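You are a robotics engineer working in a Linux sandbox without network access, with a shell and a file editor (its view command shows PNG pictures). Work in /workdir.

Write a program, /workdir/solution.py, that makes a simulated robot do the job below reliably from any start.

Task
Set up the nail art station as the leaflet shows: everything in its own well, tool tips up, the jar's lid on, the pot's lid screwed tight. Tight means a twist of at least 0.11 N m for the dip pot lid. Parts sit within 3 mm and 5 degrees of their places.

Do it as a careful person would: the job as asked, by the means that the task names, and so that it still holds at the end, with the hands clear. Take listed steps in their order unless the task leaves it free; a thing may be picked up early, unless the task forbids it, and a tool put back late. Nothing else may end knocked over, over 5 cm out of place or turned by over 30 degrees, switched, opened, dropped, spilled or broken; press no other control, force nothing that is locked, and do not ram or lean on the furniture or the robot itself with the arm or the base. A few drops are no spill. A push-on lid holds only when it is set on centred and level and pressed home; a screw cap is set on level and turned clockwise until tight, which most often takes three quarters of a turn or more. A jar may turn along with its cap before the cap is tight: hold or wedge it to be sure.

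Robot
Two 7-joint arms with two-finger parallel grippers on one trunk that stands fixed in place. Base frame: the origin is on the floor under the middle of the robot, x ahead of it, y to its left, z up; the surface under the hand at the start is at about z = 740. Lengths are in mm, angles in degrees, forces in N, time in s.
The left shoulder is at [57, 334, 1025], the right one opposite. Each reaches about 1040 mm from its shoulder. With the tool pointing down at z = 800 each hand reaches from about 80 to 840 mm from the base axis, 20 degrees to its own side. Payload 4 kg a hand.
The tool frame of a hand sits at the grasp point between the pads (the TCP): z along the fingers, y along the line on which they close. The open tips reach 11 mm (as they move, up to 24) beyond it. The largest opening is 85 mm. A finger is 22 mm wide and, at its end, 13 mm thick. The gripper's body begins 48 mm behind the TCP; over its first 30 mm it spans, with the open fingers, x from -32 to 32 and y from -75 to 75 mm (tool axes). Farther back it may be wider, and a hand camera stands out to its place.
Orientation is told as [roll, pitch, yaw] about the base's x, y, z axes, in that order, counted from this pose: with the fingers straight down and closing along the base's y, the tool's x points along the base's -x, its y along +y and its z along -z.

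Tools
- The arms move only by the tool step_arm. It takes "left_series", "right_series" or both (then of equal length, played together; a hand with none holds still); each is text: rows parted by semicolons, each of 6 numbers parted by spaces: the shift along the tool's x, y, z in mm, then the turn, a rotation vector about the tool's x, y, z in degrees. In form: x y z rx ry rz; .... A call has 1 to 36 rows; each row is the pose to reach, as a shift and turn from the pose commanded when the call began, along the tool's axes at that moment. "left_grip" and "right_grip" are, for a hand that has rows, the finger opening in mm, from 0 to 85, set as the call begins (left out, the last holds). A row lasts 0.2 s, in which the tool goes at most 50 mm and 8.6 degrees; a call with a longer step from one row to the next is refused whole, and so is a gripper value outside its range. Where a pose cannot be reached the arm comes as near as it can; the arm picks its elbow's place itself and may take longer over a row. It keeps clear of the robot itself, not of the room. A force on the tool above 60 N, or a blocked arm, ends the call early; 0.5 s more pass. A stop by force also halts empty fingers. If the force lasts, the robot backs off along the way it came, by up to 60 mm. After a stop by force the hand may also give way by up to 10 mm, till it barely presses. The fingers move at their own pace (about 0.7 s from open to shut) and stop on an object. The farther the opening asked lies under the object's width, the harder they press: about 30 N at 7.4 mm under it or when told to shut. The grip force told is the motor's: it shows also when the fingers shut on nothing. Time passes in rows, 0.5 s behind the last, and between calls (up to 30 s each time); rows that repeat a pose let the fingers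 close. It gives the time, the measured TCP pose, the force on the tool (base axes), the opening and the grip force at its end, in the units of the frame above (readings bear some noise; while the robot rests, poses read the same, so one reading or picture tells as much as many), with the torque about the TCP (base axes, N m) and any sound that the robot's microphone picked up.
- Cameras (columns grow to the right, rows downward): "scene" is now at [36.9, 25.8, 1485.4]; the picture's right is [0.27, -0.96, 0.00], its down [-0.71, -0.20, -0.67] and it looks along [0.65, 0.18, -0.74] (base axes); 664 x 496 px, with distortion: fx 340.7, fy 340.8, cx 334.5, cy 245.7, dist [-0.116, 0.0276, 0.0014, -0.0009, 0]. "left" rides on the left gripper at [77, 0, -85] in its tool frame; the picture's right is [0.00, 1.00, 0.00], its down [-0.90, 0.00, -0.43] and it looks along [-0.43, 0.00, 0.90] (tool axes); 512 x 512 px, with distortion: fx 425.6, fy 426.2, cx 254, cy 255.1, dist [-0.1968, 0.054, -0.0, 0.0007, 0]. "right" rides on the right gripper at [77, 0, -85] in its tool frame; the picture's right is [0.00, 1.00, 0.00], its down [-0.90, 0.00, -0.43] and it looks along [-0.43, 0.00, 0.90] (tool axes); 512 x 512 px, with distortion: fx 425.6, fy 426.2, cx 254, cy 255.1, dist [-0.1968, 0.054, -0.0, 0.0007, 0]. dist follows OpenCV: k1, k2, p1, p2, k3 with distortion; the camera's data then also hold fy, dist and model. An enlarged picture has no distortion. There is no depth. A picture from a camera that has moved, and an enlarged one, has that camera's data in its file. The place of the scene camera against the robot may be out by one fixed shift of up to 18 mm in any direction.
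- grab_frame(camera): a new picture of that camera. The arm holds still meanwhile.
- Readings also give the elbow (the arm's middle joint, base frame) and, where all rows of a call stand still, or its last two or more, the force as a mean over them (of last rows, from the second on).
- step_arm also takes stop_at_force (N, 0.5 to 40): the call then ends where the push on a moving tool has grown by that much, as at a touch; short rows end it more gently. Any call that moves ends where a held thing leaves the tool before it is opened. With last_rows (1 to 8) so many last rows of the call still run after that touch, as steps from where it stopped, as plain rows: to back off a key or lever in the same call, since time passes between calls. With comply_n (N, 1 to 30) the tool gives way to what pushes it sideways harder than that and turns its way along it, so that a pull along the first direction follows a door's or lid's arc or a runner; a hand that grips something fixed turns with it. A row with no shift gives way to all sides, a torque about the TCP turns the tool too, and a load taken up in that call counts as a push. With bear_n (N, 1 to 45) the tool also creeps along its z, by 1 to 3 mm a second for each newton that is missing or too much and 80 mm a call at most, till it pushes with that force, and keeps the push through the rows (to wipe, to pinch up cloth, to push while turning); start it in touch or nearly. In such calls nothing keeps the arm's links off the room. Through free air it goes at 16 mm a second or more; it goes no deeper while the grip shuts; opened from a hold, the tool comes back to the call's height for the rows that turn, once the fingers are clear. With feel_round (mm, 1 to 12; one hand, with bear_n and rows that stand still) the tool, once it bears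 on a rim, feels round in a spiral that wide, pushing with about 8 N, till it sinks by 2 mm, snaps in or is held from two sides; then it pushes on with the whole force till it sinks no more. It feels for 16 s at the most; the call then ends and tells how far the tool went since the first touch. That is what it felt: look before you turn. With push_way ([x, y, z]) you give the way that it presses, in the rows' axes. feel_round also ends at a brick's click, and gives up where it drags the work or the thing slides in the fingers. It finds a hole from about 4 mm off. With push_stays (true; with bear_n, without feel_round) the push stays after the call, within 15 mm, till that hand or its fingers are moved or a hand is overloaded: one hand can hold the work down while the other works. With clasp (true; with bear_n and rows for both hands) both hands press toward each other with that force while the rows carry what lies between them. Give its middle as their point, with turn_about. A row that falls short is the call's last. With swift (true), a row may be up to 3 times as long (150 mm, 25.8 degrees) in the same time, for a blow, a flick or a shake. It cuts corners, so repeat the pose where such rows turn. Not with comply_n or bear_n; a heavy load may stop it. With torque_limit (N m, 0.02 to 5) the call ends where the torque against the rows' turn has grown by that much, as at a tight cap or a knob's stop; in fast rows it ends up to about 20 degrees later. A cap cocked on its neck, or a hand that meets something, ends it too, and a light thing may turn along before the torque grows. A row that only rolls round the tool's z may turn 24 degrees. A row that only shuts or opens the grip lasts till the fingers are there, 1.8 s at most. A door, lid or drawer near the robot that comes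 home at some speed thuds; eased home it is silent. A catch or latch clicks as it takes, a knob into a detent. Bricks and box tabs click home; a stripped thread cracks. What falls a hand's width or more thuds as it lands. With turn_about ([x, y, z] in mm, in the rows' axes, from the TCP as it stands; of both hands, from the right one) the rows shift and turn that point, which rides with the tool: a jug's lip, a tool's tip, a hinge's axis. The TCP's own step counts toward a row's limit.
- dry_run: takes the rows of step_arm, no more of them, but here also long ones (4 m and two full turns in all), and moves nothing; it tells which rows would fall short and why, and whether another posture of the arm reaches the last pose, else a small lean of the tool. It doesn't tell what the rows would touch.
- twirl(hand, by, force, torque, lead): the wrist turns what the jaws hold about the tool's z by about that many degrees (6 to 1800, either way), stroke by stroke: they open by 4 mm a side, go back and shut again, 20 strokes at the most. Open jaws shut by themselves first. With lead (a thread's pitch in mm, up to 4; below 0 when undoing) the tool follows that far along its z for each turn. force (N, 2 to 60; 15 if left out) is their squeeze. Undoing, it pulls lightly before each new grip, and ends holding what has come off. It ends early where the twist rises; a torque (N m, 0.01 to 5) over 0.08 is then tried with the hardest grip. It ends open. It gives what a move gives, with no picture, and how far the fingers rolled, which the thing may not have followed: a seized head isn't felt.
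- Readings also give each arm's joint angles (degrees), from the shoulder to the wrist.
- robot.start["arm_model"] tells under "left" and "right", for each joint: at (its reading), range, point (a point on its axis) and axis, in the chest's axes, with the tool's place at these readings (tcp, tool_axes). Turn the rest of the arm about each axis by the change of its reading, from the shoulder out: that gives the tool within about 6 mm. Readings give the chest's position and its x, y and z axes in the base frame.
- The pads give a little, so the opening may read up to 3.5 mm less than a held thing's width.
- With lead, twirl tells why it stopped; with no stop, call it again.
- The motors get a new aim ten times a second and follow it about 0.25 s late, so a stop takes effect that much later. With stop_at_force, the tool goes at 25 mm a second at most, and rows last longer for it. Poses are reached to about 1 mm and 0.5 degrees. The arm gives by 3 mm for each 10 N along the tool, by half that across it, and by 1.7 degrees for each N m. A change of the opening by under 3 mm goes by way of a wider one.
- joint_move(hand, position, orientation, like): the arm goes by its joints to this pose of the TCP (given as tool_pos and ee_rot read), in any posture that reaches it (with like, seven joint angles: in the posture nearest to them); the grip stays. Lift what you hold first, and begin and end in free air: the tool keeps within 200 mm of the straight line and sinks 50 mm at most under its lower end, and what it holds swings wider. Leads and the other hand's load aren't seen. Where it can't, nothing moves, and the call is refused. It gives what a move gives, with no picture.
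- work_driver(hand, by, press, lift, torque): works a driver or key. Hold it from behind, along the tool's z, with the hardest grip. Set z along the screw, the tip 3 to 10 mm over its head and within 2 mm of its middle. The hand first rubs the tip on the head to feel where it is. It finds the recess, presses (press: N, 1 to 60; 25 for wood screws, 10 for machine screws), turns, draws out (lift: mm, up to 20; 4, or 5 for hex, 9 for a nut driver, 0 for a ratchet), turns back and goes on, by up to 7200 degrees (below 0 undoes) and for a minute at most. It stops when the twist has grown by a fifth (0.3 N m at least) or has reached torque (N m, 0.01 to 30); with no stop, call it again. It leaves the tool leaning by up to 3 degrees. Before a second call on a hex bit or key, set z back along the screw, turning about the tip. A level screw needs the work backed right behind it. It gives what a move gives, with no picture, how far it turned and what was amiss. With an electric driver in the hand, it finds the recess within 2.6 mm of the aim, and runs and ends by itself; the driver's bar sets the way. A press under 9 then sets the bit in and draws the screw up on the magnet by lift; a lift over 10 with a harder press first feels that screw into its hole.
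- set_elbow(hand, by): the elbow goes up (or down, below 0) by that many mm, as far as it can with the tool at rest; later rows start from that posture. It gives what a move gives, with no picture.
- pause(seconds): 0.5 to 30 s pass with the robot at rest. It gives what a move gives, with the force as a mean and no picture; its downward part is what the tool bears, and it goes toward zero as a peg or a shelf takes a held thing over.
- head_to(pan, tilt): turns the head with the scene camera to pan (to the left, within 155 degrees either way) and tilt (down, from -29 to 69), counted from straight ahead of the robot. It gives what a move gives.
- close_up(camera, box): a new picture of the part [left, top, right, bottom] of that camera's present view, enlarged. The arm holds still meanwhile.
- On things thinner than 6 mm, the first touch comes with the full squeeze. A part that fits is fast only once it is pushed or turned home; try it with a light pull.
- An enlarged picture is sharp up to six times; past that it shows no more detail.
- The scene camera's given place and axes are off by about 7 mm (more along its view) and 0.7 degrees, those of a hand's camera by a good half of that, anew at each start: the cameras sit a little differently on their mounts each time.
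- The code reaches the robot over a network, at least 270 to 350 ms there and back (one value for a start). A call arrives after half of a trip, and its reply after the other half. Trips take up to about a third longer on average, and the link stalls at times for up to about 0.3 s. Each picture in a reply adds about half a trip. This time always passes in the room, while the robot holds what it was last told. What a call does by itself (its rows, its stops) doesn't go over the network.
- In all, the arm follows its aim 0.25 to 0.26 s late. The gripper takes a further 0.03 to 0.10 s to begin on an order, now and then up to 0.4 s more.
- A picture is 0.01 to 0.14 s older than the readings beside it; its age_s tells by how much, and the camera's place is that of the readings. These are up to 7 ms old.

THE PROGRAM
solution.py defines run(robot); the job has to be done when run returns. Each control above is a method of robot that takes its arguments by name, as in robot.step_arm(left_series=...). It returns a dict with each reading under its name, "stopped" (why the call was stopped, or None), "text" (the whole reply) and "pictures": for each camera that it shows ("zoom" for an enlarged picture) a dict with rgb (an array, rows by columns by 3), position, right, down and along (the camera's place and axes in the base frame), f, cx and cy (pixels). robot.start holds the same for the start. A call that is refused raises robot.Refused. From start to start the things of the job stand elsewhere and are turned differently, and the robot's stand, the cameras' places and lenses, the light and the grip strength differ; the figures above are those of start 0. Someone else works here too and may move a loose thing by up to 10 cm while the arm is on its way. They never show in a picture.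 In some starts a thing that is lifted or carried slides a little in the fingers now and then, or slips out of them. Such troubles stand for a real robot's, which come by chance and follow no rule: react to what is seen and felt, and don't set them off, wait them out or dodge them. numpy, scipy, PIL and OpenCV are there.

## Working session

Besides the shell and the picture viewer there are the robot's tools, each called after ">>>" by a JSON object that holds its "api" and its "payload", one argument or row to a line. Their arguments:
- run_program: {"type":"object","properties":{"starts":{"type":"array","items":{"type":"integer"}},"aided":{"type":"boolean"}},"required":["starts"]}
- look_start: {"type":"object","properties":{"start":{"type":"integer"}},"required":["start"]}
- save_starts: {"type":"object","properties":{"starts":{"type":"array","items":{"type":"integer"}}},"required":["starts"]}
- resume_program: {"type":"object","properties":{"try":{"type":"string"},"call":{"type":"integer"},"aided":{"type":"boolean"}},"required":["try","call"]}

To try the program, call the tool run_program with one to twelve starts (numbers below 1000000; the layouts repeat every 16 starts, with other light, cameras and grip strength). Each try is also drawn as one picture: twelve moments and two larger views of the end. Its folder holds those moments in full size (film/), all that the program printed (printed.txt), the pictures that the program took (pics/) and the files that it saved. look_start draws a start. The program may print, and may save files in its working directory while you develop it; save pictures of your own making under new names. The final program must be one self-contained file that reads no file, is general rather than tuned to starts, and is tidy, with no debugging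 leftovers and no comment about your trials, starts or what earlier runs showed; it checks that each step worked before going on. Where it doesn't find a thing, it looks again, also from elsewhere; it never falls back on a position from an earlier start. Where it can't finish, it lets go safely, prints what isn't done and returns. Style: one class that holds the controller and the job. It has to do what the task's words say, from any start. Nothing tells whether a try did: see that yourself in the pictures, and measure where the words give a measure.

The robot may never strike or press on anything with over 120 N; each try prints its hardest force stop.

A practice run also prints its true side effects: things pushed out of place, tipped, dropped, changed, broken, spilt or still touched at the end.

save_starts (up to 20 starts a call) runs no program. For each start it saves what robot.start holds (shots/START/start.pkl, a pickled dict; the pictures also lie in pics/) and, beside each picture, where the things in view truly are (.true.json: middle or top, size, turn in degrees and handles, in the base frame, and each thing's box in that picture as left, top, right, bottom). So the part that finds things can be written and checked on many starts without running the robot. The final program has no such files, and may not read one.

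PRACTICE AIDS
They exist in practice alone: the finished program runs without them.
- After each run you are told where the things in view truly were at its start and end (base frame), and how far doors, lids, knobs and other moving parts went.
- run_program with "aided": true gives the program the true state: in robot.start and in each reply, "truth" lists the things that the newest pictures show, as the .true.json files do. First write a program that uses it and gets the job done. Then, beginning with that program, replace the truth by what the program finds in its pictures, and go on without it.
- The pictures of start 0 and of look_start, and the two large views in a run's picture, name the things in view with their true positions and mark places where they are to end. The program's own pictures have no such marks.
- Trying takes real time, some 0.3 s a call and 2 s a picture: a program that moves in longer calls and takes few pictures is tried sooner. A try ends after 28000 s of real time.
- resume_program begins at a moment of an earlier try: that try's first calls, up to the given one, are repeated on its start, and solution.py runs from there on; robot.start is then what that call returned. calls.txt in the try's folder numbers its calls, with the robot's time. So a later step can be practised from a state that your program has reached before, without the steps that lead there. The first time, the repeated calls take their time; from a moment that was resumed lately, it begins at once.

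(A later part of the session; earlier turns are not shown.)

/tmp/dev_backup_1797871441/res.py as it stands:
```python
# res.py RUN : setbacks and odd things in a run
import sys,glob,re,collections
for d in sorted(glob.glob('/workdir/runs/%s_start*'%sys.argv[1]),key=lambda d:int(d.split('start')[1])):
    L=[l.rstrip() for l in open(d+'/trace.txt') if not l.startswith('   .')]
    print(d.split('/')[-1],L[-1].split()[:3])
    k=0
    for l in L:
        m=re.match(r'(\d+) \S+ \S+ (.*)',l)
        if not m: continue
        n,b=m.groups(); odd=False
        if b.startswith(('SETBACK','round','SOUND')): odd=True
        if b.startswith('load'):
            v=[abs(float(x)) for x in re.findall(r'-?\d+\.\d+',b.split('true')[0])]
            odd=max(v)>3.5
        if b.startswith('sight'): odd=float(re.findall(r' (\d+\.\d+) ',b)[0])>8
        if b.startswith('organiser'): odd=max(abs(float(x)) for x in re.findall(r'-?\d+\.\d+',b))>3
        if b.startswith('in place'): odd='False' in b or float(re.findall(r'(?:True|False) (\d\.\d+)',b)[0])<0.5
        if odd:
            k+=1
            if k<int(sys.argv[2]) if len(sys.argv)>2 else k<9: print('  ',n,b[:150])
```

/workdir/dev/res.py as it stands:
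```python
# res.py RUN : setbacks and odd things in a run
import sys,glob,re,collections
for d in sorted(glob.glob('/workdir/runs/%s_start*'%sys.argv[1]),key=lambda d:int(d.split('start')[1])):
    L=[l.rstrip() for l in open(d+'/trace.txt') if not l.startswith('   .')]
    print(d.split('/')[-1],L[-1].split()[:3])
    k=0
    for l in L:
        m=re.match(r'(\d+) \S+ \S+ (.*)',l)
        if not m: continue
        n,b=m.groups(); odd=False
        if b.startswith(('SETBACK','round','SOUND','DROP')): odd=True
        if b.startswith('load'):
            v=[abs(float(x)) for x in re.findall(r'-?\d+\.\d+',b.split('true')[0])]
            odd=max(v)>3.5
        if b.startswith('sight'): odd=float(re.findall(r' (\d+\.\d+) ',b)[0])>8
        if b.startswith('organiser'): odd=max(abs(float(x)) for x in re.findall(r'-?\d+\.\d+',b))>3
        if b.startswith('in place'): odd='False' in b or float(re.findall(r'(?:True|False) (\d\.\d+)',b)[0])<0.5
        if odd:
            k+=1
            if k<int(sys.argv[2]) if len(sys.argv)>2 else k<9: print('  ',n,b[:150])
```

>>> {"api": "run_program", "payload": {
  "starts": [80,81,82,83,84,85,86,87,88,89,90,92],
  "aided": true
}}

```text
start 80: the program ran to its end; ended at 976 s after 398 calls; force stops 0; side effects: none; picture: runs/019_start80/film.png
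truly, at the start (base frame, mm): desk organiser middle [557.0, 99.0, 757.0], turned -100.0 degrees; amber polish bottle middle [722.0, -94.0, 778.0], turned -38.0 degrees; ivory polish bottle middle [535.0, -231.0, 778.0], turned 176.0 degrees; jade polish bottle middle [463.0, -186.0, 778.0], turned -52.0 degrees; cocoa polish bottle middle [477.0, -115.0, 778.0], turned 53.0 degrees; mixing saucer middle [598.0, -145.0, 749.0], turned 79.0 degrees; dip pot middle [745.0, 239.0, 772.0], turned 168.0 degrees; wipes jar middle [694.0, 526.0, 769.0], turned 154.0 degrees; wipes jar lid middle [743.0, 114.0, 755.0], turned -135.0 degrees; marbling tool middle [618.0, 350.0, 758.0], turned -98.0 degrees; striping brush middle [615.0, 310.0, 758.0], turned -98.0 degrees; flat brush middle [622.0, 390.0, 758.0], turned -98.0 degrees; dip pot lid middle [704.0, -207.0, 747.0], turned 166.0 degrees; brush rest middle [606.0, 352.0, 749.0], turned -98.0 degrees; teal mailer right inner wall middle [543.0, 554.0, 741.0], turned to -0.0 degrees (shut 90.0, open 0.0); pleated filter middle [598.0, -415.0, 750.0], turned -94.0 degrees
truly, at the end (base frame, mm): desk organiser middle [557.0, 99.0, 757.0], turned -100.0 degrees; amber polish bottle middle [537.0, 223.0, 794.0], turned -4.0 degrees; ivory polish bottle middle [528.0, 170.0, 794.0], turned 169.0 degrees; jade polish bottle middle [519.0, 119.0, 794.0], turned -10.0 degrees; cocoa polish bottle middle [509.0, 68.0, 794.0], turned 58.0 degrees; mixing saucer middle [498.0, 1.0, 776.0], turned -100.0 degrees; dip pot middle [616.0, 200.0, 784.0], turned 80.0 degrees; wipes jar middle [603.0, 123.0, 783.0], turned 125.0 degrees; wipes jar lid middle [603.0, 123.0, 820.0], turned -130.0 degrees; marbling tool middle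 [594.0, 51.0, 813.0], turned -131.0 degrees; striping brush middle [587.0, 12.0, 816.0], turned -117.0 degrees; flat brush middle [580.0, -28.0, 811.0], turned -100.0 degrees; dip pot lid middle [616.0, 200.0, 814.0], turned 22.0 degrees; wrist rest middle [483.0, -470.0, 757.0], turned -92.0 degrees; teal mailer right front ear middle [465.0, 624.0, 741.0], turned to -0.0 degrees (shut 90.0, open 0.0); teal mailer right inner wall middle [543.0, 554.0, 741.0], turned to -0.0 degrees (shut 90.0, open 0.0)
truly, parts that move: teal mailer right inner wall turns from 90 (shut) to 0 (open) degrees: -0 at the start, -0 to -0 on the way, -0 at the end; teal mailer right front ear turns from 90 (shut) to 0 (open) degrees: -0 at the start, -0 to -0 on the way, -0 at the end; teal mailer right wall top turns from 90 (shut) to 0 (open) degrees: -0 at the start, -0 to -0 on the way, -0 at the end; teal mailer right lid wing turns from 90 (shut) to 0 (open) degrees: 0 at the start, 0 to 0 on the way, 0 at the end; teal mailer right back ear turns from 90 (shut) to 0 (open) degrees: 0 at the start, 0 to 0 on the way, 0 at the end
34 jar it was moved
The station is set up.

start 81: the program ran to its end; ended at 899 s after 394 calls; force stops 0; side effects: none; picture: runs/019_start81/film.png
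truly, at the start (base frame, mm): desk organiser middle [459.0, 51.0, 757.0], turned -85.0 degrees; amber polish bottle middle [448.0, -176.0, 778.0], turned -53.0 degrees; ivory polish bottle middle [623.0, -73.0, 778.0], turned 147.0 degrees; jade polish bottle middle [334.0, -141.0, 778.0], turned -125.0 degrees; cocoa polish bottle middle [631.0, -165.0, 778.0], turned 76.0 degrees; mixing saucer middle [582.0, -281.0, 749.0], turned 25.0 degrees; dip pot middle [626.0, 231.0, 772.0], turned 42.0 degrees; wipes jar middle [347.0, 449.0, 769.0], turned -177.0 degrees; wipes jar lid middle [559.0, 383.0, 755.0], turned 81.0 degrees; marbling tool middle [442.0, 321.0, 758.0], turned -74.0 degrees; striping brush middle [456.0, 283.0, 758.0], turned -74.0 degrees; flat brush middle [429.0, 359.0, 758.0], turned -74.0 degrees; dip pot lid middle [378.0, -253.0, 747.0], turned 118.0 degrees; brush rest middle [430.0, 318.0, 749.0], turned -74.0 degrees; teal mailer right inner wall middle [443.0, 505.0, 741.0], turned to -0.0 degrees (shut 90.0, open 0.0); teal mailer right wall top middle [443.0, 535.0, 741.0], turned to -0.0 degrees (shut 90.0, open 0.0)
truly, at the end (base frame, mm): desk organiser middle [459.0, 51.0, 757.0], turned -85.0 degrees; amber polish bottle middle [406.0, 164.0, 794.0], turned -36.0 degrees; ivory polish bottle middle [412.0, 112.0, 794.0], turned -174.0 degrees; jade polish bottle middle [415.0, 61.0, 794.0], turned -85.0 degrees; cocoa polish bottle middle [421.0, 8.0, 794.0], turned 126.0 degrees; mixing saucer middle [429.0, -59.0, 776.0], turned -85.0 degrees; dip pot middle [488.0, 165.0, 784.0], turned -84.0 degrees; wipes jar middle [496.0, 86.0, 783.0], turned 158.0 degrees; wipes jar lid middle [495.0, 86.0, 820.0], turned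 72.0 degrees; marbling tool middle [507.0, 15.0, 813.0], turned -115.0 degrees; striping brush middle [511.0, -24.0, 816.0], turned -101.0 degrees; flat brush middle [514.0, -64.0, 811.0], turned -84.0 degrees; dip pot lid middle [488.0, 165.0, 814.0], turned -4.0 degrees; wrist rest middle [383.0, -520.0, 757.0], turned -92.0 degrees; pleated filter middle [498.0, -580.0, 750.0], turned -85.0 degrees; teal mailer right outer wall middle [443.0, 565.0, 741.0], turned to -0.0 degrees (shut 90.0, open 0.0)
truly, parts that move: teal mailer right inner wall turns from 90 (shut) to 0 (open) degrees: -0 at the start, -0 to -0 on the way, -0 at the end; teal mailer right wall top turns from 90 (shut) to 0 (open) degrees: -0 at the start, -0 to -0 on the way, -0 at the end; teal mailer right outer wall turns from 90 (shut) to 0 (open) degrees: -0 at the start, -0 to -0 on the way, -0 at the end; teal mailer right front ear turns from 90 (shut) to 0 (open) degrees: -0 at the start, -0 to -0 on the way, -0 at the end
99 pot lid it was moved
The station is set up.

start 82: the program ran to its end; ended at 825 s after 349 calls; force stops 0; side effects: none; picture: runs/019_start82/film.png
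truly, at the start (base frame, mm): desk organiser middle [504.0, 8.0, 757.0], turned -91.0 degrees; amber polish bottle middle [755.0, -181.0, 778.0], turned -176.0 degrees; ivory polish bottle middle [531.0, -251.0, 778.0], turned -155.0 degrees; jade polish bottle middle [716.0, -257.0, 778.0], turned 152.0 degrees; cocoa polish bottle middle [528.0, -191.0, 778.0], turned -170.0 degrees; mixing saucer middle [708.0, -59.0, 749.0], turned -42.0 degrees; dip pot middle [654.0, 153.0, 772.0], turned -94.0 degrees; wipes jar middle [676.0, 407.0, 769.0], turned -99.0 degrees; wipes jar lid middle [511.0, 414.0, 755.0], turned 14.0 degrees; marbling tool middle [582.0, 293.0, 758.0], turned -57.0 degrees; striping brush middle [607.0, 261.0, 758.0], turned -57.0 degrees; flat brush middle [559.0, 326.0, 758.0], turned -57.0 degrees; dip pot lid middle [452.0, -235.0, 747.0], turned 98.0 degrees; pleated filter middle [598.0, -465.0, 750.0], turned -94.0 degrees; wrist rest middle [483.0, -520.0, 757.0], turned -92.0 degrees; fan guard middle [723.0, -520.0, 751.0], turned -88.0 degrees
truly, at the end (base frame, mm): desk organiser middle [504.0, 8.0, 757.0], turned -91.0 degrees; amber polish bottle middle [465.0, 126.0, 794.0], turned -117.0 degrees; ivory polish bottle middle [464.0, 74.0, 794.0], turned -90.0 degrees; jade polish bottle middle [464.0, 22.0, 794.0], turned -91.0 degrees; cocoa polish bottle middle [463.0, -31.0, 794.0], turned 174.0 degrees; mixing saucer middle [463.0, -98.0, 776.0], turned -91.0 degrees; dip pot middle [545.0, 119.0, 784.0], turned -91.0 degrees; wipes jar middle [545.0, 40.0, 783.0], turned -129.0 degrees; wipes jar lid middle [544.0, 40.0, 820.0], turned -16.0 degrees; marbling tool middle [549.0, -32.0, 813.0], turned -123.0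 degrees; striping brush middle [548.0, -72.0, 816.0], turned -105.0 degrees; flat brush middle [548.0, -112.0, 811.0], turned -91.0 degrees; dip pot lid middle [545.0, 119.0, 814.0], turned -36.0 degrees; wrist rest middle [483.0, -520.0, 757.0], turned -92.0 degrees; teal mailer right front ear middle [465.0, 574.0, 741.0], turned to -0.0 degrees (shut 90.0, open 0.0); teal mailer right outer wall middle [543.0, 565.0, 741.0], turned to -0.0 degrees (shut 90.0, open 0.0)
truly, parts that move: teal mailer right front ear turns from 90 (shut) to 0 (open) degrees: -0 at the start, -0 to -0 on the way, -0 at the end; teal mailer right outer wall turns from 90 (shut) to 0 (open) degrees: -0 at the start, -0 to -0 on the way, -0 at the end; teal mailer right wall top turns from 90 (shut) to 0 (open) degrees: -0 at the start, -0 to -0 on the way, -0 at the end; teal mailer right inner wall turns from 90 (shut) to 0 (open) degrees: -0 at the start, -0 to -0 on the way, -0 at the end; teal mailer right lid wing turns from 90 (shut) to 0 (open) degrees: 0 at the start, 0 to 0 on the way, 0 at the end; teal mailer right back ear turns from 90 (shut) to 0 (open) degrees: 0 at the start, 0 to 0 on the way, 0 at the end
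The station is set up.

start 83: the program ran to its end; ended at 1205 s after 457 calls; force stops 0; side effects: none; picture: runs/019_start83/film.png
truly, at the start (base frame, mm): desk organiser middle [394.0, -4.0, 757.0], turned -95.0 degrees; amber polish bottle middle [377.0, -233.0, 778.0], turned -26.0 degrees; ivory polish bottle middle [632.0, -244.0, 778.0], turned 57.0 degrees; jade polish bottle middle [304.0, -255.0, 778.0], turned -116.0 degrees; cocoa polish bottle middle [452.0, -204.0, 778.0], turned -144.0 degrees; mixing saucer middle [528.0, -270.0, 749.0], turned 107.0 degrees; dip pot middle [547.0, 21.0, 772.0], turned 134.0 degrees; wipes jar middle [592.0, 351.0, 769.0], turned -135.0 degrees; wipes jar lid middle [575.0, 196.0, 755.0], turned -127.0 degrees; marbling tool middle [405.0, 296.0, 758.0], turned -58.0 degrees; striping brush middle [429.0, 264.0, 758.0], turned -58.0 degrees; flat brush middle [382.0, 329.0, 758.0], turned -58.0 degrees; dip pot lid middle [707.0, -293.0, 747.0], turned 179.0 degrees; brush rest middle [395.0, 289.0, 749.0], turned -58.0 degrees; pleated filter middle [448.0, -515.0, 750.0], turned -94.0 degrees; station leaflet middle [766.0, 69.0, 873.0], turned -92.0 degrees
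truly, at the end (base frame, mm): desk organiser middle [394.0, -4.0, 757.0], turned -95.0 degrees; amber polish bottle middle [363.0, 116.0, 794.0], turned -1.0 degrees; ivory polish bottle middle [359.0, 64.0, 794.0], turned 175.0 degrees; jade polish bottle middle [354.0, 12.0, 794.0], turned 175.0 degrees; cocoa polish bottle middle [349.0, -40.0, 794.0], turned -134.0 degrees; mixing saucer middle [346.0, -109.0, 776.0], turned -95.0 degrees; dip pot middle [442.0, 101.0, 784.0], turned 86.0 degrees; wipes jar middle [438.0, 25.0, 783.0], turned -171.0 degrees; wipes jar lid middle [437.0, 25.0, 820.0], turned -133.0 degrees; marbling tool middle [436.0, -48.0, 813.0], turned -125.0 degrees; striping brush middle [433.0, -88.0, 816.0], turned -125.0 degrees; flat brush middle [429.0, -128.0, 811.0], turned -95.0 degrees; dip pot lid middle [442.0, 101.0, 814.0], turned 40.0 degrees; pleated filter middle [448.0, -515.0, 750.0], turned -94.0 degrees; teal mailer right back ear middle [471.0, 524.0, 741.0], turned to 0.0 degrees (shut 90.0, open 0.0); pleated filter middle [448.0, -630.0, 750.0], turned -85.0 degrees
truly, parts that move: teal mailer right back ear turns from 90 (shut) to 0 (open) degrees: 0 at the start, 0 to 0 on the way, 0 at the end; teal mailer back wall turns from 90 (shut) to 0 (open) degrees: -0 at the start, -0 to -0 on the way, -0 at the end; teal mailer right outer wall turns from 90 (shut) to 0 (open) degrees: -0 at the start, -0 to -0 on the way, -0 at the end; teal mailer right lid wing turns from 90 (shut) to 0 (open) degrees: 0 at the start, 0 to 0 on the way, 0 at the end; teal mailer right inner wall turns from 90 (shut) to 0 (open) degrees: -0 at the start, -0 to -0 on the way, -0 at the end; teal mailer right wall top turns from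 90 (shut) to 0 (open) degrees: -0 at the start, -0 to -0 on the way, -0 at the end
128 saucer it slipped out of the fingers
188 cocoa it slipped out of the fingers
201 cocoa the fingers met something on their way
The station is set up.

start 84: the program ran to its end; ended at 802 s after 336 calls; force stops 0; side effects: none; picture: runs/019_start84/film.png
truly, at the start (base frame, mm): desk organiser middle [443.0, 171.0, 757.0], turned -91.0 degrees; amber polish bottle middle [534.0, -34.0, 778.0], turned -23.0 degrees; ivory polish bottle middle [591.0, 233.0, 778.0], turned -29.0 degrees; jade polish bottle middle [490.0, -189.0, 778.0], turned 67.0 degrees; cocoa polish bottle middle [361.0, -179.0, 778.0], turned 176.0 degrees; mixing saucer middle [574.0, -146.0, 749.0], turned 36.0 degrees; dip pot middle [547.0, 513.0, 772.0], turned 9.0 degrees; wipes jar middle [698.0, 423.0, 769.0], turned 165.0 degrees; wipes jar lid middle [591.0, 45.0, 755.0], turned 27.0 degrees; marbling tool middle [505.0, 407.0, 758.0], turned -73.0 degrees; striping brush middle [520.0, 369.0, 758.0], turned -73.0 degrees; flat brush middle [492.0, 444.0, 758.0], turned -73.0 degrees; dip pot lid middle [611.0, 165.0, 747.0], turned 162.0 degrees; teal mailer right inner wall middle [443.0, 605.0, 741.0], turned to -0.0 degrees (shut 90.0, open 0.0); teal mailer right wall top middle [443.0, 635.0, 741.0], turned to -0.0 degrees (shut 90.0, open 0.0); teal mailer right back ear middle [521.0, 674.0, 741.0], turned to 0.0 degrees (shut 90.0, open 0.0)
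truly, at the end (base frame, mm): desk organiser middle [443.0, 171.0, 757.0], turned -91.0 degrees; amber polish bottle middle [405.0, 289.0, 794.0], turned -24.0 degrees; ivory polish bottle middle [403.0, 236.0, 794.0], turned -92.0 degrees; jade polish bottle middle [402.0, 183.0, 794.0], turned 88.0 degrees; cocoa polish bottle middle [401.0, 132.0, 794.0], turned -140.0 degrees; mixing saucer middle [401.0, 64.0, 776.0], turned -92.0 degrees; dip pot middle [486.0, 279.0, 784.0], turned -91.0 degrees; wipes jar middle [484.0, 202.0, 783.0], turned 148.0 degrees; wipes jar lid middle [485.0, 202.0, 820.0], turned 57.0 degrees; marbling tool middle [487.0, 130.0, 813.0], turned -123.0 degrees; striping brush middle [486.0, 90.0, 816.0], turned -107.0 degrees; flat brush middle [485.0, 50.0, 811.0], turned -92.0 degrees; dip pot lid middle [486.0, 279.0, 814.0], turned 27.0 degrees; dust collector case middle [433.0, -670.0, 780.0], turned -90.0 degrees; teal mailer right inner wall middle [443.0, 605.0, 741.0], turned to -0.0 degrees (shut 90.0, open 0.0); pleated filter middle [498.0, -480.0, 750.0], turned -85.0 degrees
truly, parts that move: teal mailer right inner wall turns from 90 (shut) to 0 (open) degrees: -0 at the start, -0 to -0 on the way, -0 at the end; teal mailer right wall top turns from 90 (shut) to 0 (open) degrees: -0 at the start, -0 to -0 on the way, -0 at the end; teal mailer right back ear turns from 90 (shut) to 0 (open) degrees: 0 at the start, 0 to 0 on the way, 0 at the end; teal mailer right outer wall turns from 90 (shut) to 0 (open) degrees: -0 at the start, -0 to -0 on the way, -0 at the end; teal mailer right lid wing turns from 90 (shut) to 0 (open) degrees: 0 at the start, 0 to 0 on the way, 0 at the end
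The station is set up.

start 85: the program ran to its end; ended at 857 s after 326 calls; force stops 0; side effects: none; picture: runs/019_start85/film.png
truly, at the start (base frame, mm): desk organiser middle [382.0, -7.0, 757.0], turned -82.0 degrees; amber polish bottle middle [372.0, -246.0, 778.0], turned 5.0 degrees; ivory polish bottle middle [459.0, -223.0, 778.0], turned -91.0 degrees; jade polish bottle middle [383.0, -309.0, 778.0], turned 145.0 degrees; cocoa polish bottle middle [551.0, -95.0, 778.0], turned 157.0 degrees; mixing saucer middle [535.0, -171.0, 749.0], turned 105.0 degrees; dip pot middle [355.0, 418.0, 772.0], turned -51.0 degrees; wipes jar middle [525.0, 417.0, 769.0], turned 57.0 degrees; wipes jar lid middle [716.0, 223.0, 755.0], turned 53.0 degrees; marbling tool middle [452.0, 284.0, 758.0], turned -121.0 degrees; striping brush middle [434.0, 249.0, 758.0], turned -121.0 degrees; flat brush middle [471.0, 320.0, 758.0], turned -121.0 degrees; dip pot lid middle [555.0, 39.0, 747.0], turned -154.0 degrees; brush rest middle [442.0, 291.0, 749.0], turned -121.0 degrees; station leaflet middle [753.0, -86.0, 873.0], turned -81.0 degrees; teal mailer right inner wall middle [393.0, 505.0, 741.0], turned to -0.0 degrees (shut 90.0, open 0.0)
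truly, at the end (base frame, mm): desk organiser middle [382.0, -7.0, 757.0], turned -82.0 degrees; amber polish bottle middle [324.0, 103.0, 794.0], turned 44.0 degrees; ivory polish bottle middle [331.0, 51.0, 794.0], turned 9.0 degrees; jade polish bottle middle [339.0, 0.0, 794.0], turned -172.0 degrees; cocoa polish bottle middle [346.0, -52.0, 794.0], turned 135.0 degrees; mixing saucer middle [358.0, -119.0, 776.0], turned -82.0 degrees; dip pot middle [406.0, 108.0, 784.0], turned -82.0 degrees; wipes jar middle [418.0, 30.0, 783.0], turned 2.0 degrees; wipes jar lid middle [417.0, 31.0, 820.0], turned 45.0 degrees; marbling tool middle [432.0, -40.0, 813.0], turned -112.0 degrees; striping brush middle [437.0, -80.0, 816.0], turned -112.0 degrees; flat brush middle [443.0, -119.0, 811.0], turned -83.0 degrees; dip pot lid middle [406.0, 108.0, 814.0], turned 18.0 degrees; pleated filter middle [448.0, -580.0, 750.0], turned -85.0 degrees; teal mailer right back ear middle [471.0, 574.0, 741.0], turned to 0.0 degrees (shut 90.0, open 0.0); teal mailer right outer wall middle [393.0, 565.0, 741.0], turned to -0.0 degrees (shut 90.0, open 0.0)
truly, parts that move: teal mailer right inner wall turns from 90 (shut) to 0 (open) degrees: -0 at the start, -0 to -0 on the way, -0 at the end; teal mailer right back ear turns from 90 (shut) to 0 (open) degrees: 0 at the start, 0 to 0 on the way, 0 at the end; teal mailer right outer wall turns from 90 (shut) to 0 (open) degrees: -0 at the start, -0 to -0 on the way, -0 at the end; teal mailer right wall top turns from 90 (shut) to 0 (open) degrees: -0 at the start, -0 to -0 on the way, -0 at the end; teal mailer right lid wing turns from 90 (shut) to 0 (open) degrees: 0 at the start, 0 to 0 on the way, 0 at the end
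34 jar it is not where it was
The station is set up.

start 86: the program ran to its end; ended at 1010 s after 422 calls; force stops 0; side effects: none; picture: runs/019_start86/film.png
truly, at the start (base frame, mm): desk organiser middle [498.0, 90.0, 757.0], turned -90.0 degrees; amber polish bottle middle [373.0, 14.0, 778.0], turned 39.0 degrees; ivory polish bottle middle [668.0, -253.0, 778.0], turned -107.0 degrees; jade polish bottle middle [659.0, -21.0, 778.0], turned -57.0 degrees; cocoa polish bottle middle [714.0, 40.0, 778.0], turned -97.0 degrees; mixing saucer middle [678.0, -145.0, 749.0], turned -104.0 degrees; dip pot middle [709.0, 231.0, 772.0], turned -23.0 degrees; wipes jar middle [676.0, 404.0, 769.0], turned 134.0 degrees; wipes jar lid middle [672.0, 119.0, 755.0], turned 22.0 degrees; marbling tool middle [503.0, 392.0, 758.0], turned -99.0 degrees; striping brush middle [500.0, 352.0, 758.0], turned -99.0 degrees; flat brush middle [508.0, 431.0, 758.0], turned -99.0 degrees; dip pot lid middle [509.0, -211.0, 747.0], turned 158.0 degrees; brush rest middle [492.0, 394.0, 749.0], turned -99.0 degrees; pleated filter middle [548.0, -415.0, 750.0], turned -94.0 degrees; teal mailer right inner wall middle [493.0, 554.0, 741.0], turned to -0.0 degrees (shut 90.0, open 0.0)
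truly, at the end (base frame, mm): desk organiser middle [498.0, 90.0, 757.0], turned -90.0 degrees; amber polish bottle middle [456.0, 208.0, 794.0], turned 44.0 degrees; ivory polish bottle middle [457.0, 154.0, 794.0], turned -1.0 degrees; jade polish bottle middle [456.0, 101.0, 794.0], turned 1.0 degrees; cocoa polish bottle middle [456.0, 51.0, 794.0], turned -81.0 degrees; mixing saucer middle [457.0, -18.0, 776.0], turned -90.0 degrees; dip pot middle [537.0, 200.0, 784.0], turned -90.0 degrees; wipes jar middle [538.0, 123.0, 783.0], turned 102.0 degrees; wipes jar lid middle [538.0, 123.0, 820.0], turned 21.0 degrees; marbling tool middle [543.0, 50.0, 813.0], turned -90.0 degrees; striping brush middle [543.0, 10.0, 816.0], turned -105.0 degrees; flat brush middle [543.0, -30.0, 811.0], turned -90.0 degrees; dip pot lid middle [537.0, 200.0, 814.0], turned 9.0 degrees; wrist rest middle [433.0, -470.0, 757.0], turned -92.0 degrees; teal mailer right inner wall middle [493.0, 554.0, 741.0], turned to -0.0 degrees (shut 90.0, open 0.0); teal mailer right wall top middle [493.0, 585.0, 741.0], turned to -0.0 degrees (shut 90.0, open 0.0)
truly, parts that move: teal mailer right inner wall turns from 90 (shut) to 0 (open) degrees: -0 at the start, -0 to -0 on the way, -0 at the end; teal mailer right wall top turns from 90 (shut) to 0 (open) degrees: -0 at the start, -0 to -0 on the way, -0 at the end; teal mailer right outer wall turns from 90 (shut) to 0 (open) degrees: -0 at the start, -0 to -0 on the way, -0 at the end; teal mailer right lid wing turns from 90 (shut) to 0 (open) degrees: 0 at the start, 0 to 0 on the way, 0 at the end
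64 pot it slipped out of the fingers
The station is set up.

start 87: the program ran to its end; ended at 914 s after 378 calls; force stops 0; side effects: none; picture: runs/019_start87/film.png
truly, at the start (base frame, mm): desk organiser middle [439.0, 12.0, 757.0], turned -92.0 degrees; amber polish bottle middle [450.0, -282.0, 778.0], turned 170.0 degrees; ivory polish bottle middle [453.0, -194.0, 778.0], turned 138.0 degrees; jade polish bottle middle [335.0, -182.0, 778.0], turned 85.0 degrees; cocoa polish bottle middle [650.0, -160.0, 778.0], turned 26.0 degrees; mixing saucer middle [597.0, -16.0, 749.0], turned -110.0 degrees; dip pot middle [628.0, 311.0, 772.0], turned 13.0 degrees; wipes jar middle [585.0, 439.0, 769.0], turned 137.0 degrees; wipes jar lid middle [330.0, 241.0, 755.0], turned -110.0 degrees; marbling tool middle [494.0, 270.0, 758.0], turned -64.0 degrees; striping brush middle [514.0, 236.0, 758.0], turned -64.0 degrees; flat brush middle [475.0, 306.0, 758.0], turned -64.0 degrees; dip pot lid middle [350.0, -256.0, 747.0], turned -97.0 degrees; brush rest middle [483.0, 265.0, 749.0], turned -64.0 degrees; teal mailer right inner wall middle [443.0, 505.0, 741.0], turned to -0.0 degrees (shut 90.0, open 0.0); pleated filter middle [498.0, -465.0, 750.0], turned -94.0 degrees
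truly, at the end (base frame, mm): desk organiser middle [439.0, 12.0, 757.0], turned -92.0 degrees; amber polish bottle middle [402.0, 131.0, 794.0], turned -162.0 degrees; ivory polish bottle middle [400.0, 77.0, 794.0], turned 178.0 degrees; jade polish bottle middle [397.0, 25.0, 794.0], turned 177.0 degrees; cocoa polish bottle middle [395.0, -26.0, 794.0], turned 83.0 degrees; mixing saucer middle [395.0, -94.0, 776.0], turned -93.0 degrees; dip pot middle [482.0, 120.0, 784.0], turned -92.0 degrees; wipes jar middle [479.0, 43.0, 783.0], turned 104.0 degrees; wipes jar lid middle [479.0, 42.0, 820.0], turned -113.0 degrees; marbling tool middle [482.0, -29.0, 813.0], turned -123.0 degrees; striping brush middle [481.0, -70.0, 816.0], turned -108.0 degrees; flat brush middle [479.0, -109.0, 811.0], turned -92.0 degrees; dip pot lid middle [482.0, 120.0, 814.0], turned 96.0 degrees; wrist rest middle [383.0, -520.0, 757.0], turned -92.0 degrees; pleated filter middle [498.0, -580.0, 750.0], turned -85.0 degrees; teal mailer right outer wall middle [443.0, 566.0, 741.0], turned to -0.0 degrees (shut 90.0, open 0.0)
truly, parts that move: teal mailer right inner wall turns from 90 (shut) to 0 (open) degrees: -0 at the start, -0 to -0 on the way, -0 at the end; teal mailer right outer wall turns from 90 (shut) to 0 (open) degrees: -0 at the start, -0 to -0 on the way, -0 at the end; teal mailer right wall top turns from 90 (shut) to 0 (open) degrees: -0 at the start, -0 to -0 on the way, -0 at the end; teal mailer right lid wing turns from 90 (shut) to 0 (open) degrees: 0 at the start, 0 to 0 on the way, 0 at the end; teal mailer right back ear turns from 90 (shut) to 0 (open) degrees: 0 at the start, 0 to 0 on the way, 0 at the end
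134 saucer it slipped out of the fingers
The station is set up.

start 88: the program ran to its end; ended at 866 s after 341 calls; force stops 0; side effects: none; picture: runs/019_start88/film.png
truly, at the start (base frame, mm): desk organiser middle [517.0, 100.0, 757.0], turned 0.0 degrees; amber polish bottle middle [383.0, -105.0, 778.0], turned 163.0 degrees; ivory polish bottle middle [567.0, -58.0, 778.0], turned 36.0 degrees; jade polish bottle middle [652.0, -161.0, 778.0], turned -123.0 degrees; cocoa polish bottle middle [505.0, -233.0, 778.0], turned 92.0 degrees; mixing saucer middle [486.0, -158.0, 749.0], turned 24.0 degrees; dip pot middle [682.0, 277.0, 772.0], turned 38.0 degrees; wipes jar middle [852.0, 305.0, 769.0], turned 9.0 degrees; wipes jar lid middle [582.0, 403.0, 755.0], turned 10.0 degrees; marbling tool middle [429.0, 305.0, 758.0], turned -85.0 degrees; striping brush middle [436.0, 266.0, 758.0], turned -85.0 degrees; flat brush middle [423.0, 345.0, 758.0], turned -85.0 degrees; dip pot lid middle [612.0, -258.0, 747.0], turned 119.0 degrees; brush rest middle [417.0, 304.0, 749.0], turned -85.0 degrees; teal mailer right inner wall middle [493.0, 504.0, 741.0], turned to -0.0 degrees (shut 90.0, open 0.0); teal mailer right wall top middle [493.0, 535.0, 741.0], turned to -0.0 degrees (shut 90.0, open 0.0)
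truly, at the end (base frame, mm): desk organiser middle [517.0, 100.0, 757.0], turned 0.0 degrees; amber polish bottle middle [399.0, 58.0, 794.0], turned 178.0 degrees; ivory polish bottle middle [453.0, 59.0, 794.0], turned -2.0 degrees; jade polish bottle middle [505.0, 57.0, 794.0], turned -180.0 degrees; cocoa polish bottle middle [557.0, 59.0, 794.0], turned 137.0 degrees; mixing saucer middle [625.0, 60.0, 776.0], turned 0.0 degrees; dip pot middle [407.0, 139.0, 784.0], turned 0.0 degrees; wipes jar middle [485.0, 141.0, 783.0], turned 115.0 degrees; wipes jar lid middle [485.0, 141.0, 820.0], turned -18.0 degrees; marbling tool middle [557.0, 145.0, 813.0], turned -14.0 degrees; striping brush middle [597.0, 145.0, 816.0], turned -15.0 degrees; flat brush middle [637.0, 145.0, 811.0], turned 3.0 degrees; dip pot lid middle [407.0, 139.0, 814.0], turned 28.0 degrees; wrist rest middle [433.0, -520.0, 757.0], turned -92.0 degrees; teal mailer right outer wall middle [493.0, 565.0, 741.0], turned to -0.0 degrees (shut 90.0, open 0.0); teal mailer right wall top middle [493.0, 535.0, 741.0], turned to -0.0 degrees (shut 90.0, open 0.0)
truly, parts that move: teal mailer right inner wall turns from 90 (shut) to 0 (open) degrees: -0 at the start, -0 to -0 on the way, -0 at the end; teal mailer right wall top turns from 90 (shut) to 0 (open) degrees: -0 at the start, -0 to -0 on the way, -0 at the end; teal mailer right outer wall turns from 90 (shut) to 0 (open) degrees: -0 at the start, -0 to -0 on the way, -0 at the end; teal mailer right front ear turns from 90 (shut) to 0 (open) degrees: -0 at the start, -0 to -0 on the way, -0 at the end; teal mailer right back ear turns from 90 (shut) to 0 (open) degrees: 0 at the start, 0 to 0 on the way, 0 at the end
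The station is set up.

start 89: the program ran to its end; ended at 827 s after 331 calls; force stops 0; side effects: none; picture: runs/019_start89/film.png
truly, at the start (base frame, mm): desk organiser middle [427.0, 93.0, 757.0], turned -98.0 degrees; amber polish bottle middle [498.0, -157.0, 778.0], turned -90.0 degrees; ivory polish bottle middle [551.0, -111.0, 778.0], turned 106.0 degrees; jade polish bottle middle [469.0, -256.0, 778.0], turned 32.0 degrees; cocoa polish bottle middle [347.0, -115.0, 778.0], turned -94.0 degrees; mixing saucer middle [698.0, -156.0, 749.0], turned -52.0 degrees; dip pot middle [677.0, 276.0, 772.0], turned 91.0 degrees; wipes jar middle [570.0, 481.0, 769.0], turned 113.0 degrees; wipes jar lid middle [589.0, 194.0, 755.0], turned -52.0 degrees; marbling tool middle [489.0, 345.0, 758.0], turned -100.0 degrees; striping brush middle [485.0, 305.0, 758.0], turned -100.0 degrees; flat brush middle [494.0, 385.0, 758.0], turned -100.0 degrees; dip pot lid middle [582.0, 17.0, 747.0], turned -133.0 degrees; brush rest middle [477.0, 347.0, 749.0], turned -100.0 degrees; pleated filter middle [498.0, -415.0, 750.0], turned -94.0 degrees; teal mailer right inner wall middle [443.0, 555.0, 741.0], turned to -0.0 degrees (shut 90.0, open 0.0)
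truly, at the end (base frame, mm): desk organiser middle [427.0, 93.0, 757.0], turned -98.0 degrees; amber polish bottle middle [401.0, 216.0, 794.0], turned -83.0 degrees; ivory polish bottle middle [394.0, 163.0, 794.0], turned 173.0 degrees; jade polish bottle middle [388.0, 111.0, 794.0], turned 82.0 degrees; cocoa polish bottle middle [380.0, 60.0, 794.0], turned -73.0 degrees; mixing saucer middle [374.0, -9.0, 776.0], turned -98.0 degrees; dip pot middle [481.0, 197.0, 784.0], turned 82.0 degrees; wipes jar middle [470.0, 119.0, 783.0], turned 90.0 degrees; wipes jar lid middle [471.0, 120.0, 820.0], turned -42.0 degrees; marbling tool middle [467.0, 48.0, 813.0], turned -127.0 degrees; striping brush middle [461.0, 8.0, 816.0], turned -113.0 degrees; flat brush middle [456.0, -31.0, 811.0], turned -98.0 degrees; dip pot lid middle [481.0, 197.0, 814.0], turned 55.0 degrees; pleated filter middle [498.0, -530.0, 750.0], turned -85.0 degrees; teal mailer right inner wall middle [443.0, 555.0, 741.0], turned to -0.0 degrees (shut 90.0, open 0.0); teal mailer right wall top middle [443.0, 585.0, 741.0], turned to -0.0 degrees (shut 90.0, open 0.0)
truly, parts that move: teal mailer right inner wall turns from 90 (shut) to 0 (open) degrees: -0 at the start, -0 to -0 on the way, -0 at the end; teal mailer right wall top turns from 90 (shut) to 0 (open) degrees: -0 at the start, -0 to -0 on the way, -0 at the end; teal mailer right outer wall turns from 90 (shut) to 0 (open) degrees: -0 at the start, -0 to -0 on the way, -0 at the end; teal mailer right back ear turns from 90 (shut) to 0 (open) degrees: 0 at the start, 0 to 0 on the way, 0 at the end; teal mailer right lid wing turns from 90 (shut) to 0 (open) degrees: 0 at the start, 0 to 0 on the way, 0 at the end
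34 jar it was moved
The station is set up.

start 90: the program ran to its end; ended at 843 s after 328 calls; force stops 0; side effects: none; picture: runs/019_start90/film.png
truly, at the start (base frame, mm): desk organiser middle [501.0, 65.0, 757.0], turned -89.0 degrees; amber polish bottle middle [732.0, -230.0, 778.0], turned 64.0 degrees; ivory polish bottle middle [413.0, -289.0, 778.0], turned 72.0 degrees; jade polish bottle middle [363.0, 57.0, 778.0], turned -122.0 degrees; cocoa polish bottle middle [658.0, -25.0, 778.0], turned -76.0 degrees; mixing saucer middle [443.0, -180.0, 749.0], turned -85.0 degrees; dip pot middle [679.0, -106.0, 772.0], turned 99.0 degrees; wipes jar middle [669.0, 431.0, 769.0], turned -115.0 degrees; wipes jar lid middle [543.0, -188.0, 755.0], turned -164.0 degrees; marbling tool middle [537.0, 301.0, 758.0], turned -95.0 degrees; striping brush middle [536.0, 261.0, 758.0], turned -95.0 degrees; flat brush middle [539.0, 341.0, 758.0], turned -95.0 degrees; dip pot lid middle [531.0, -278.0, 747.0], turned 173.0 degrees; brush rest middle [525.0, 302.0, 749.0], turned -95.0 degrees; teal mailer right inner wall middle [493.0, 504.0, 741.0], turned to -0.0 degrees (shut 90.0, open 0.0); teal mailer right wall top middle [493.0, 535.0, 741.0], turned to -0.0 degrees (shut 90.0, open 0.0)
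truly, at the end (base frame, mm): desk organiser middle [501.0, 65.0, 757.0], turned -89.0 degrees; amber polish bottle middle [457.0, 182.0, 794.0], turned 96.0 degrees; ivory polish bottle middle [458.0, 129.0, 794.0], turned -178.0 degrees; jade polish bottle middle [459.0, 77.0, 794.0], turned -89.0 degrees; cocoa polish bottle middle [460.0, 24.0, 794.0], turned -44.0 degrees; mixing saucer middle [464.0, -43.0, 776.0], turned -88.0 degrees; dip pot middle [539.0, 176.0, 784.0], turned 92.0 degrees; wipes jar middle [540.0, 99.0, 783.0], turned -145.0 degrees; wipes jar lid middle [540.0, 99.0, 820.0], turned -148.0 degrees; marbling tool middle [547.0, 26.0, 813.0], turned -119.0 degrees; striping brush middle [548.0, -14.0, 816.0], turned -119.0 degrees; flat brush middle [549.0, -54.0, 811.0], turned -88.0 degrees; dip pot lid middle [539.0, 176.0, 814.0], turned -5.0 degrees; wrist rest middle [433.0, -520.0, 757.0], turned -92.0 degrees; teal mailer right outer wall middle [493.0, 565.0, 741.0], turned to -0.0 degrees (shut 90.0, open 0.0); teal mailer right wall top middle [493.0, 535.0, 741.0], turned to -0.0 degrees (shut 90.0, open 0.0)
truly, parts that move: teal mailer right inner wall turns from 90 (shut) to 0 (open) degrees: -0 at the start, -0 to -0 on the way, -0 at the end; teal mailer right wall top turns from 90 (shut) to 0 (open) degrees: -0 at the start, -0 to -0 on the way, -0 at the end; teal mailer right outer wall turns from 90 (shut) to 0 (open) degrees: -0 at the start, -0 to -0 on the way, -0 at the end; teal mailer right front ear turns from 90 (shut) to 0 (open) degrees: -0 at the start, -0 to -0 on the way, -0 at the end; teal mailer right lid wing turns from 90 (shut) to 0 (open) degrees: 0 at the start, 0 to 0 on the way, 0 at the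 end; teal mailer right back ear turns from 90 (shut) to 0 (open) degrees: 0 at the start, 0 to 0 on the way, 0 at the end
The station is set up.

start 92: the program ran to its end; ended at 917 s after 368 calls; force stops 0; side effects: none; picture: runs/019_start92/film.png
truly, at the start (base frame, mm): desk organiser middle [522.0, 96.0, 757.0], turned -84.0 degrees; amber polish bottle middle [457.0, -156.0, 778.0], turned 74.0 degrees; ivory polish bottle middle [420.0, -243.0, 778.0], turned 159.0 degrees; jade polish bottle middle [620.0, -171.0, 778.0], turned 1.0 degrees; cocoa polish bottle middle [659.0, 42.0, 778.0], turned -119.0 degrees; mixing saucer middle [540.0, -133.0, 749.0], turned 96.0 degrees; dip pot middle [713.0, 210.0, 772.0], turned -145.0 degrees; wipes jar middle [709.0, 491.0, 769.0], turned -22.0 degrees; wipes jar lid middle [698.0, -111.0, 755.0], turned -134.0 degrees; marbling tool middle [528.0, 363.0, 758.0], turned -76.0 degrees; striping brush middle [541.0, 325.0, 758.0], turned -76.0 degrees; flat brush middle [517.0, 402.0, 758.0], turned -76.0 degrees; dip pot lid middle [825.0, -147.0, 747.0], turned 107.0 degrees; brush rest middle [517.0, 361.0, 749.0], turned -76.0 degrees; pleated filter middle [548.0, -415.0, 750.0], turned -94.0 degrees; wrist rest middle [433.0, -470.0, 757.0], turned -92.0 degrees
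truly, at the end (base frame, mm): desk organiser middle [522.0, 96.0, 757.0], turned -84.0 degrees; amber polish bottle middle [468.0, 209.0, 794.0], turned 49.0 degrees; ivory polish bottle middle [473.0, 156.0, 794.0], turned -174.0 degrees; jade polish bottle middle [480.0, 103.0, 794.0], turned 97.0 degrees; cocoa polish bottle middle [485.0, 51.0, 794.0], turned -143.0 degrees; mixing saucer middle [493.0, -16.0, 776.0], turned -84.0 degrees; dip pot middle [551.0, 209.0, 784.0], turned 96.0 degrees; wipes jar middle [560.0, 132.0, 783.0], turned -46.0 degrees; wipes jar lid middle [559.0, 133.0, 820.0], turned -113.0 degrees; marbling tool middle [571.0, 61.0, 813.0], turned -114.0 degrees; striping brush middle [576.0, 21.0, 816.0], turned -101.0 degrees; flat brush middle [580.0, -19.0, 811.0], turned -84.0 degrees; dip pot lid middle [551.0, 209.0, 814.0], turned -111.0 degrees; wrist rest middle [433.0, -470.0, 757.0], turned -92.0 degrees; teal mailer right inner wall middle [493.0, 554.0, 741.0], turned to -0.0 degrees (shut 90.0, open 0.0); teal mailer right wall top middle [493.0, 585.0, 741.0], turned to -0.0 degrees (shut 90.0, open 0.0)
truly, parts that move: teal mailer right inner wall turns from 90 (shut) to 0 (open) degrees: -0 at the start, -0 to -0 on the way, -0 at the end; teal mailer right wall top turns from 90 (shut) to 0 (open) degrees: -0 at the start, -0 to -0 on the way, -0 at the end; teal mailer right outer wall turns from 90 (shut) to 0 (open) degrees: -0 at the start, -0 to -0 on the way, -0 at the end; teal mailer right lid wing turns from 90 (shut) to 0 (open) degrees: 0 at the start, 0 to 0 on the way, 0 at the end; teal mailer right back ear turns from 90 (shut) to 0 (open) degrees: 0 at the start, 0 to 0 on the way, 0 at the end
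The station is set up.
```

```bash
cd /workdir/dev; ls ../runs/019_start83; python res.py 019 | cut -c1-170; sed -i 's/01\[68\]_/019_/' t26.py; python t26.py | tail -10 | cut -c1-150; grep -h twirl ../runs/019_*/trace.txt | grep -v '^   \.' | cut -c1-60
```

```text
calls.txt
film
film.png
moves.pkl
pics
printed.txt
snaps.pkl
solution.py
trace.txt
019_start80 ['397', 't961', 'r1836']
   34 sight jar 54.92 [648.8, 557.6, 740.0]@-0.0 err[-1.2, -0.4, 0.0] true@152.0/0
   34 SETBACK jar it was moved @pick<put_away
019_start81 ['393', 't884', 'r1685']
   39 load jar [1.2, 0.0, 8.6] [0.1, 0.1, -0.2] err[-0.1, 0.1, 0.5] true@158.0/0
   99 sight pot lid 78.23 [342.1, -321.3, 740.0]@0.0 err[-0.9, -0.3, 0.0] true@112.0/0
   99 SETBACK pot lid it was moved @pick<put_away
019_start82 ['348', 't811', 'r1633']
   197 load ivory [1.0, 1.3, 16.8] [-0.5, 0.7, -2.2] err[0.4, 0.6, 1.7] true@-89.0/2
019_start83 ['456', 't1189', 'r2080']
   128 SETBACK saucer it slipped out of the fingers @play<travel<reach_out<line_up<insert<put_away
   136 round saucer [508.4, -251.9] True [527.0, -269.8, 740.5]@-0.0 err[-0.0, 0.2, 0.5] true@107.0/0
   188 SETBACK cocoa it slipped out of the fingers @play<travel<reach_out<line_up<insert<put_away
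   194 round cocoa [416.7, -146.5] True [418.3, -213.3, 757.6]@164.3/95.3 err[0.9, -0.0, 0.1] true@72.0/97
   201 SETBACK cocoa the fingers met something on their way @pick<put_away
   209 round cocoa [397.9, -208.7] True [417.7, -213.3, 757.2]@164.4/95.3 err[0.2, -0.2, -0.4] true@72.0/97
   238 load cocoa [-0.9, 0.4, -1.7] [-0.0, 5.9, 0.0] err[0.4, -1.2, 0.7] true@-177.0/51
   264 load cocoa [2.2, -0.0, -3.7] [0.4, 0.5, -0.1] err[-0.6, -0.3, -0.3] true@-135.0/0
019_start84 ['335', 't786', 'r1580']
   181 load jade [1.0, -0.6, 18.6] [0.1, 1.9, 0.5] err[-0.1, 0.5, 2.5] true@88.0/1
019_start85 ['325', 't842', 'r1646']
   34 SETBACK jar it is not where it was @sight<sight<pick<put_away
   42 round jar [524.5, 417.5] True [597.2, 414.0, 740.3]@0.0 err[0.2, 0.0, 0.3] true@55.0/0
   182 load jade [0.5, 1.1, 0.2] [-0.8, 0.6, 6.1] err[0.4, -0.7, -1.1] true@-178.0/1
   232 sight flat brush 18.80 [415.0, 353.1, 758.0]@-31.2/90.0 err[0.0, -0.8, 0.0] true@-121.0/90
019_start86 ['421', 't996', 'r1950']
   64 SETBACK pot it slipped out of the fingers @play<travel<reach_out<line_up<insert<put_away
   70 round pot [537.6, 199.7] True [537.0, 181.2, 771.6]@86.8/53.4 err[0.4, -0.2, 0.7] true@-92.0/53
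   247 load jade [2.3, 0.0, 15.2] [0.0, 1.9, 7.6] err[-0.3, 0.0, 3.1] true@-7.0/1
   298 load amber [1.1, -0.1, 4.0] [0.1, 1.5, -0.1] err[-0.3, -0.4, -0.2] true@44.0/0
019_start87 ['377', 't900', 'r1733']
   134 SETBACK saucer it slipped out of the fingers @play<travel<reach_out<line_up<insert<put_away
   142 round saucer [508.4, -51.6] True [569.3, -30.5, 740.7]@0.0 err[0.3, 0.5, 0.7] true@-109.0/0
   191 load jade [0.9, -0.4, 0.1] [-0.2, 0.9, -5.2] err[-0.7, -0.5, 0.8] true@-178.0/0
   239 load ivory [0.6, -1.2, 0.4] [0.7, 0.6, -5.1] err[-0.8, -1.5, -0.0] true@-177.0/1
019_start88 ['340', 't851', 'r1665']
019_start89 ['330', 't810', 'r1622']
   34 sight jar 84.78 [602.7, 402.1, 740.0]@-0.0 err[-0.3, -0.9, -0.0] true@111.0/0
   34 SETBACK jar it was moved @pick<put_away
019_start90 ['327', 't827', 'r1642']
019_start92 ['367', 't902', 'r1723']
('ivory', False) 12 mean -0.27 sd 0.80 [(-1.9, 'start83', '314'), (-1.2, 'start92', '241'), (-1.2, 'start89', '198'), (-0.8, 'start86', '286')]
('ivory', True) 12 mean 0.82 sd 0.78 [(2.4, 'start86', '421'), (2.2, 'start84', '335'), (1.3, 'start87', '377'), (0.9, 'start82', '348')]
('jade', 'sight') 24 mean 0.12 sd 1.11 [(3.1, 'start90', '174'), (2.5, 'start86', '236'), (1.7, 'start86', '240'), (-1.6, 'start92', '207')]
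('jade', False) 12 mean -0.16 sd 0.84 [(1.6, 'start90', '191'), (-1.4, 'start92', '221'), (-1.0, 'start89', '181'), (-1.0, 'start80', '261')]
('jade', True) 12 mean -0.16 sd 0.41 [(-0.9, 'start83', '456'), (0.6, 'start87', '377'), (-0.6, 'start81', '393'), (-0.5, 'start84', '335')]
('pot', 'sight') 86 mean -0.33 sd 13.07 [(43.0, 'start89', '90'), (43.0, 'start89', '93'), (-29.0, 'start88', '87'), (-29.0, 'start88', '90')]
('pot', False) 36 mean -0.30 sd 0.60 [(-1.9, 'start84', '129'), (-1.3, 'start84', '71'), (-1.2, 'start80', '173'), (-0.9, 'start80', '84')]
('pot', True) 12 mean -0.39 sd 0.47 [(-1.4, 'start84', '335'), (-1.0, 'start80', '397'), (-0.9, 'start86', '421'), (-0.6, 'start92', '367')]
('saucer', False) 13 mean 0.61 sd 1.85 [(6.9, 'start83', '165'), (0.8, 'start87', '163'), (-0.6, 'start80', '191'), (-0.4, 'start90', '149')]
('saucer', True) 12 mean 0.09 sd 0.37 [(0.8, 'start81', '393'), (-0.6, 'start80', '397'), (0.6, 'start87', '377'), (0.4, 'start84', '335')]
158 t403 r1165 twirl 512.00 the twist at the wrist rose to t
141 t345 r1040 twirl 536.00 the twist at the wrist rose to t
106 t277 r992 twirl 543.00 the twist at the wrist rose to th
103 t293 r937 twirl 541.00 the twist at the wrist rose to th
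114 t283 r974 twirl 541.00 the twist at the wrist rose to th
118 t324 r1026 twirl 532.00 the twist at the wrist rose to t
167 t446 r1311 twirl 532.00 the twist at the wrist rose to t
108 t290 r1002 twirl 529.00 the twist at the wrist rose to t
120 t309 r1019 twirl 533.00 the twist at the wrist rose to t
105 t280 r1008 twirl 532.00 the twist at the wrist rose to t
118 t334 r1058 twirl 532.00 the twist at the wrist rose to t
146 t383 r1125 twirl 531.00 the twist at the wrist rose to t
```

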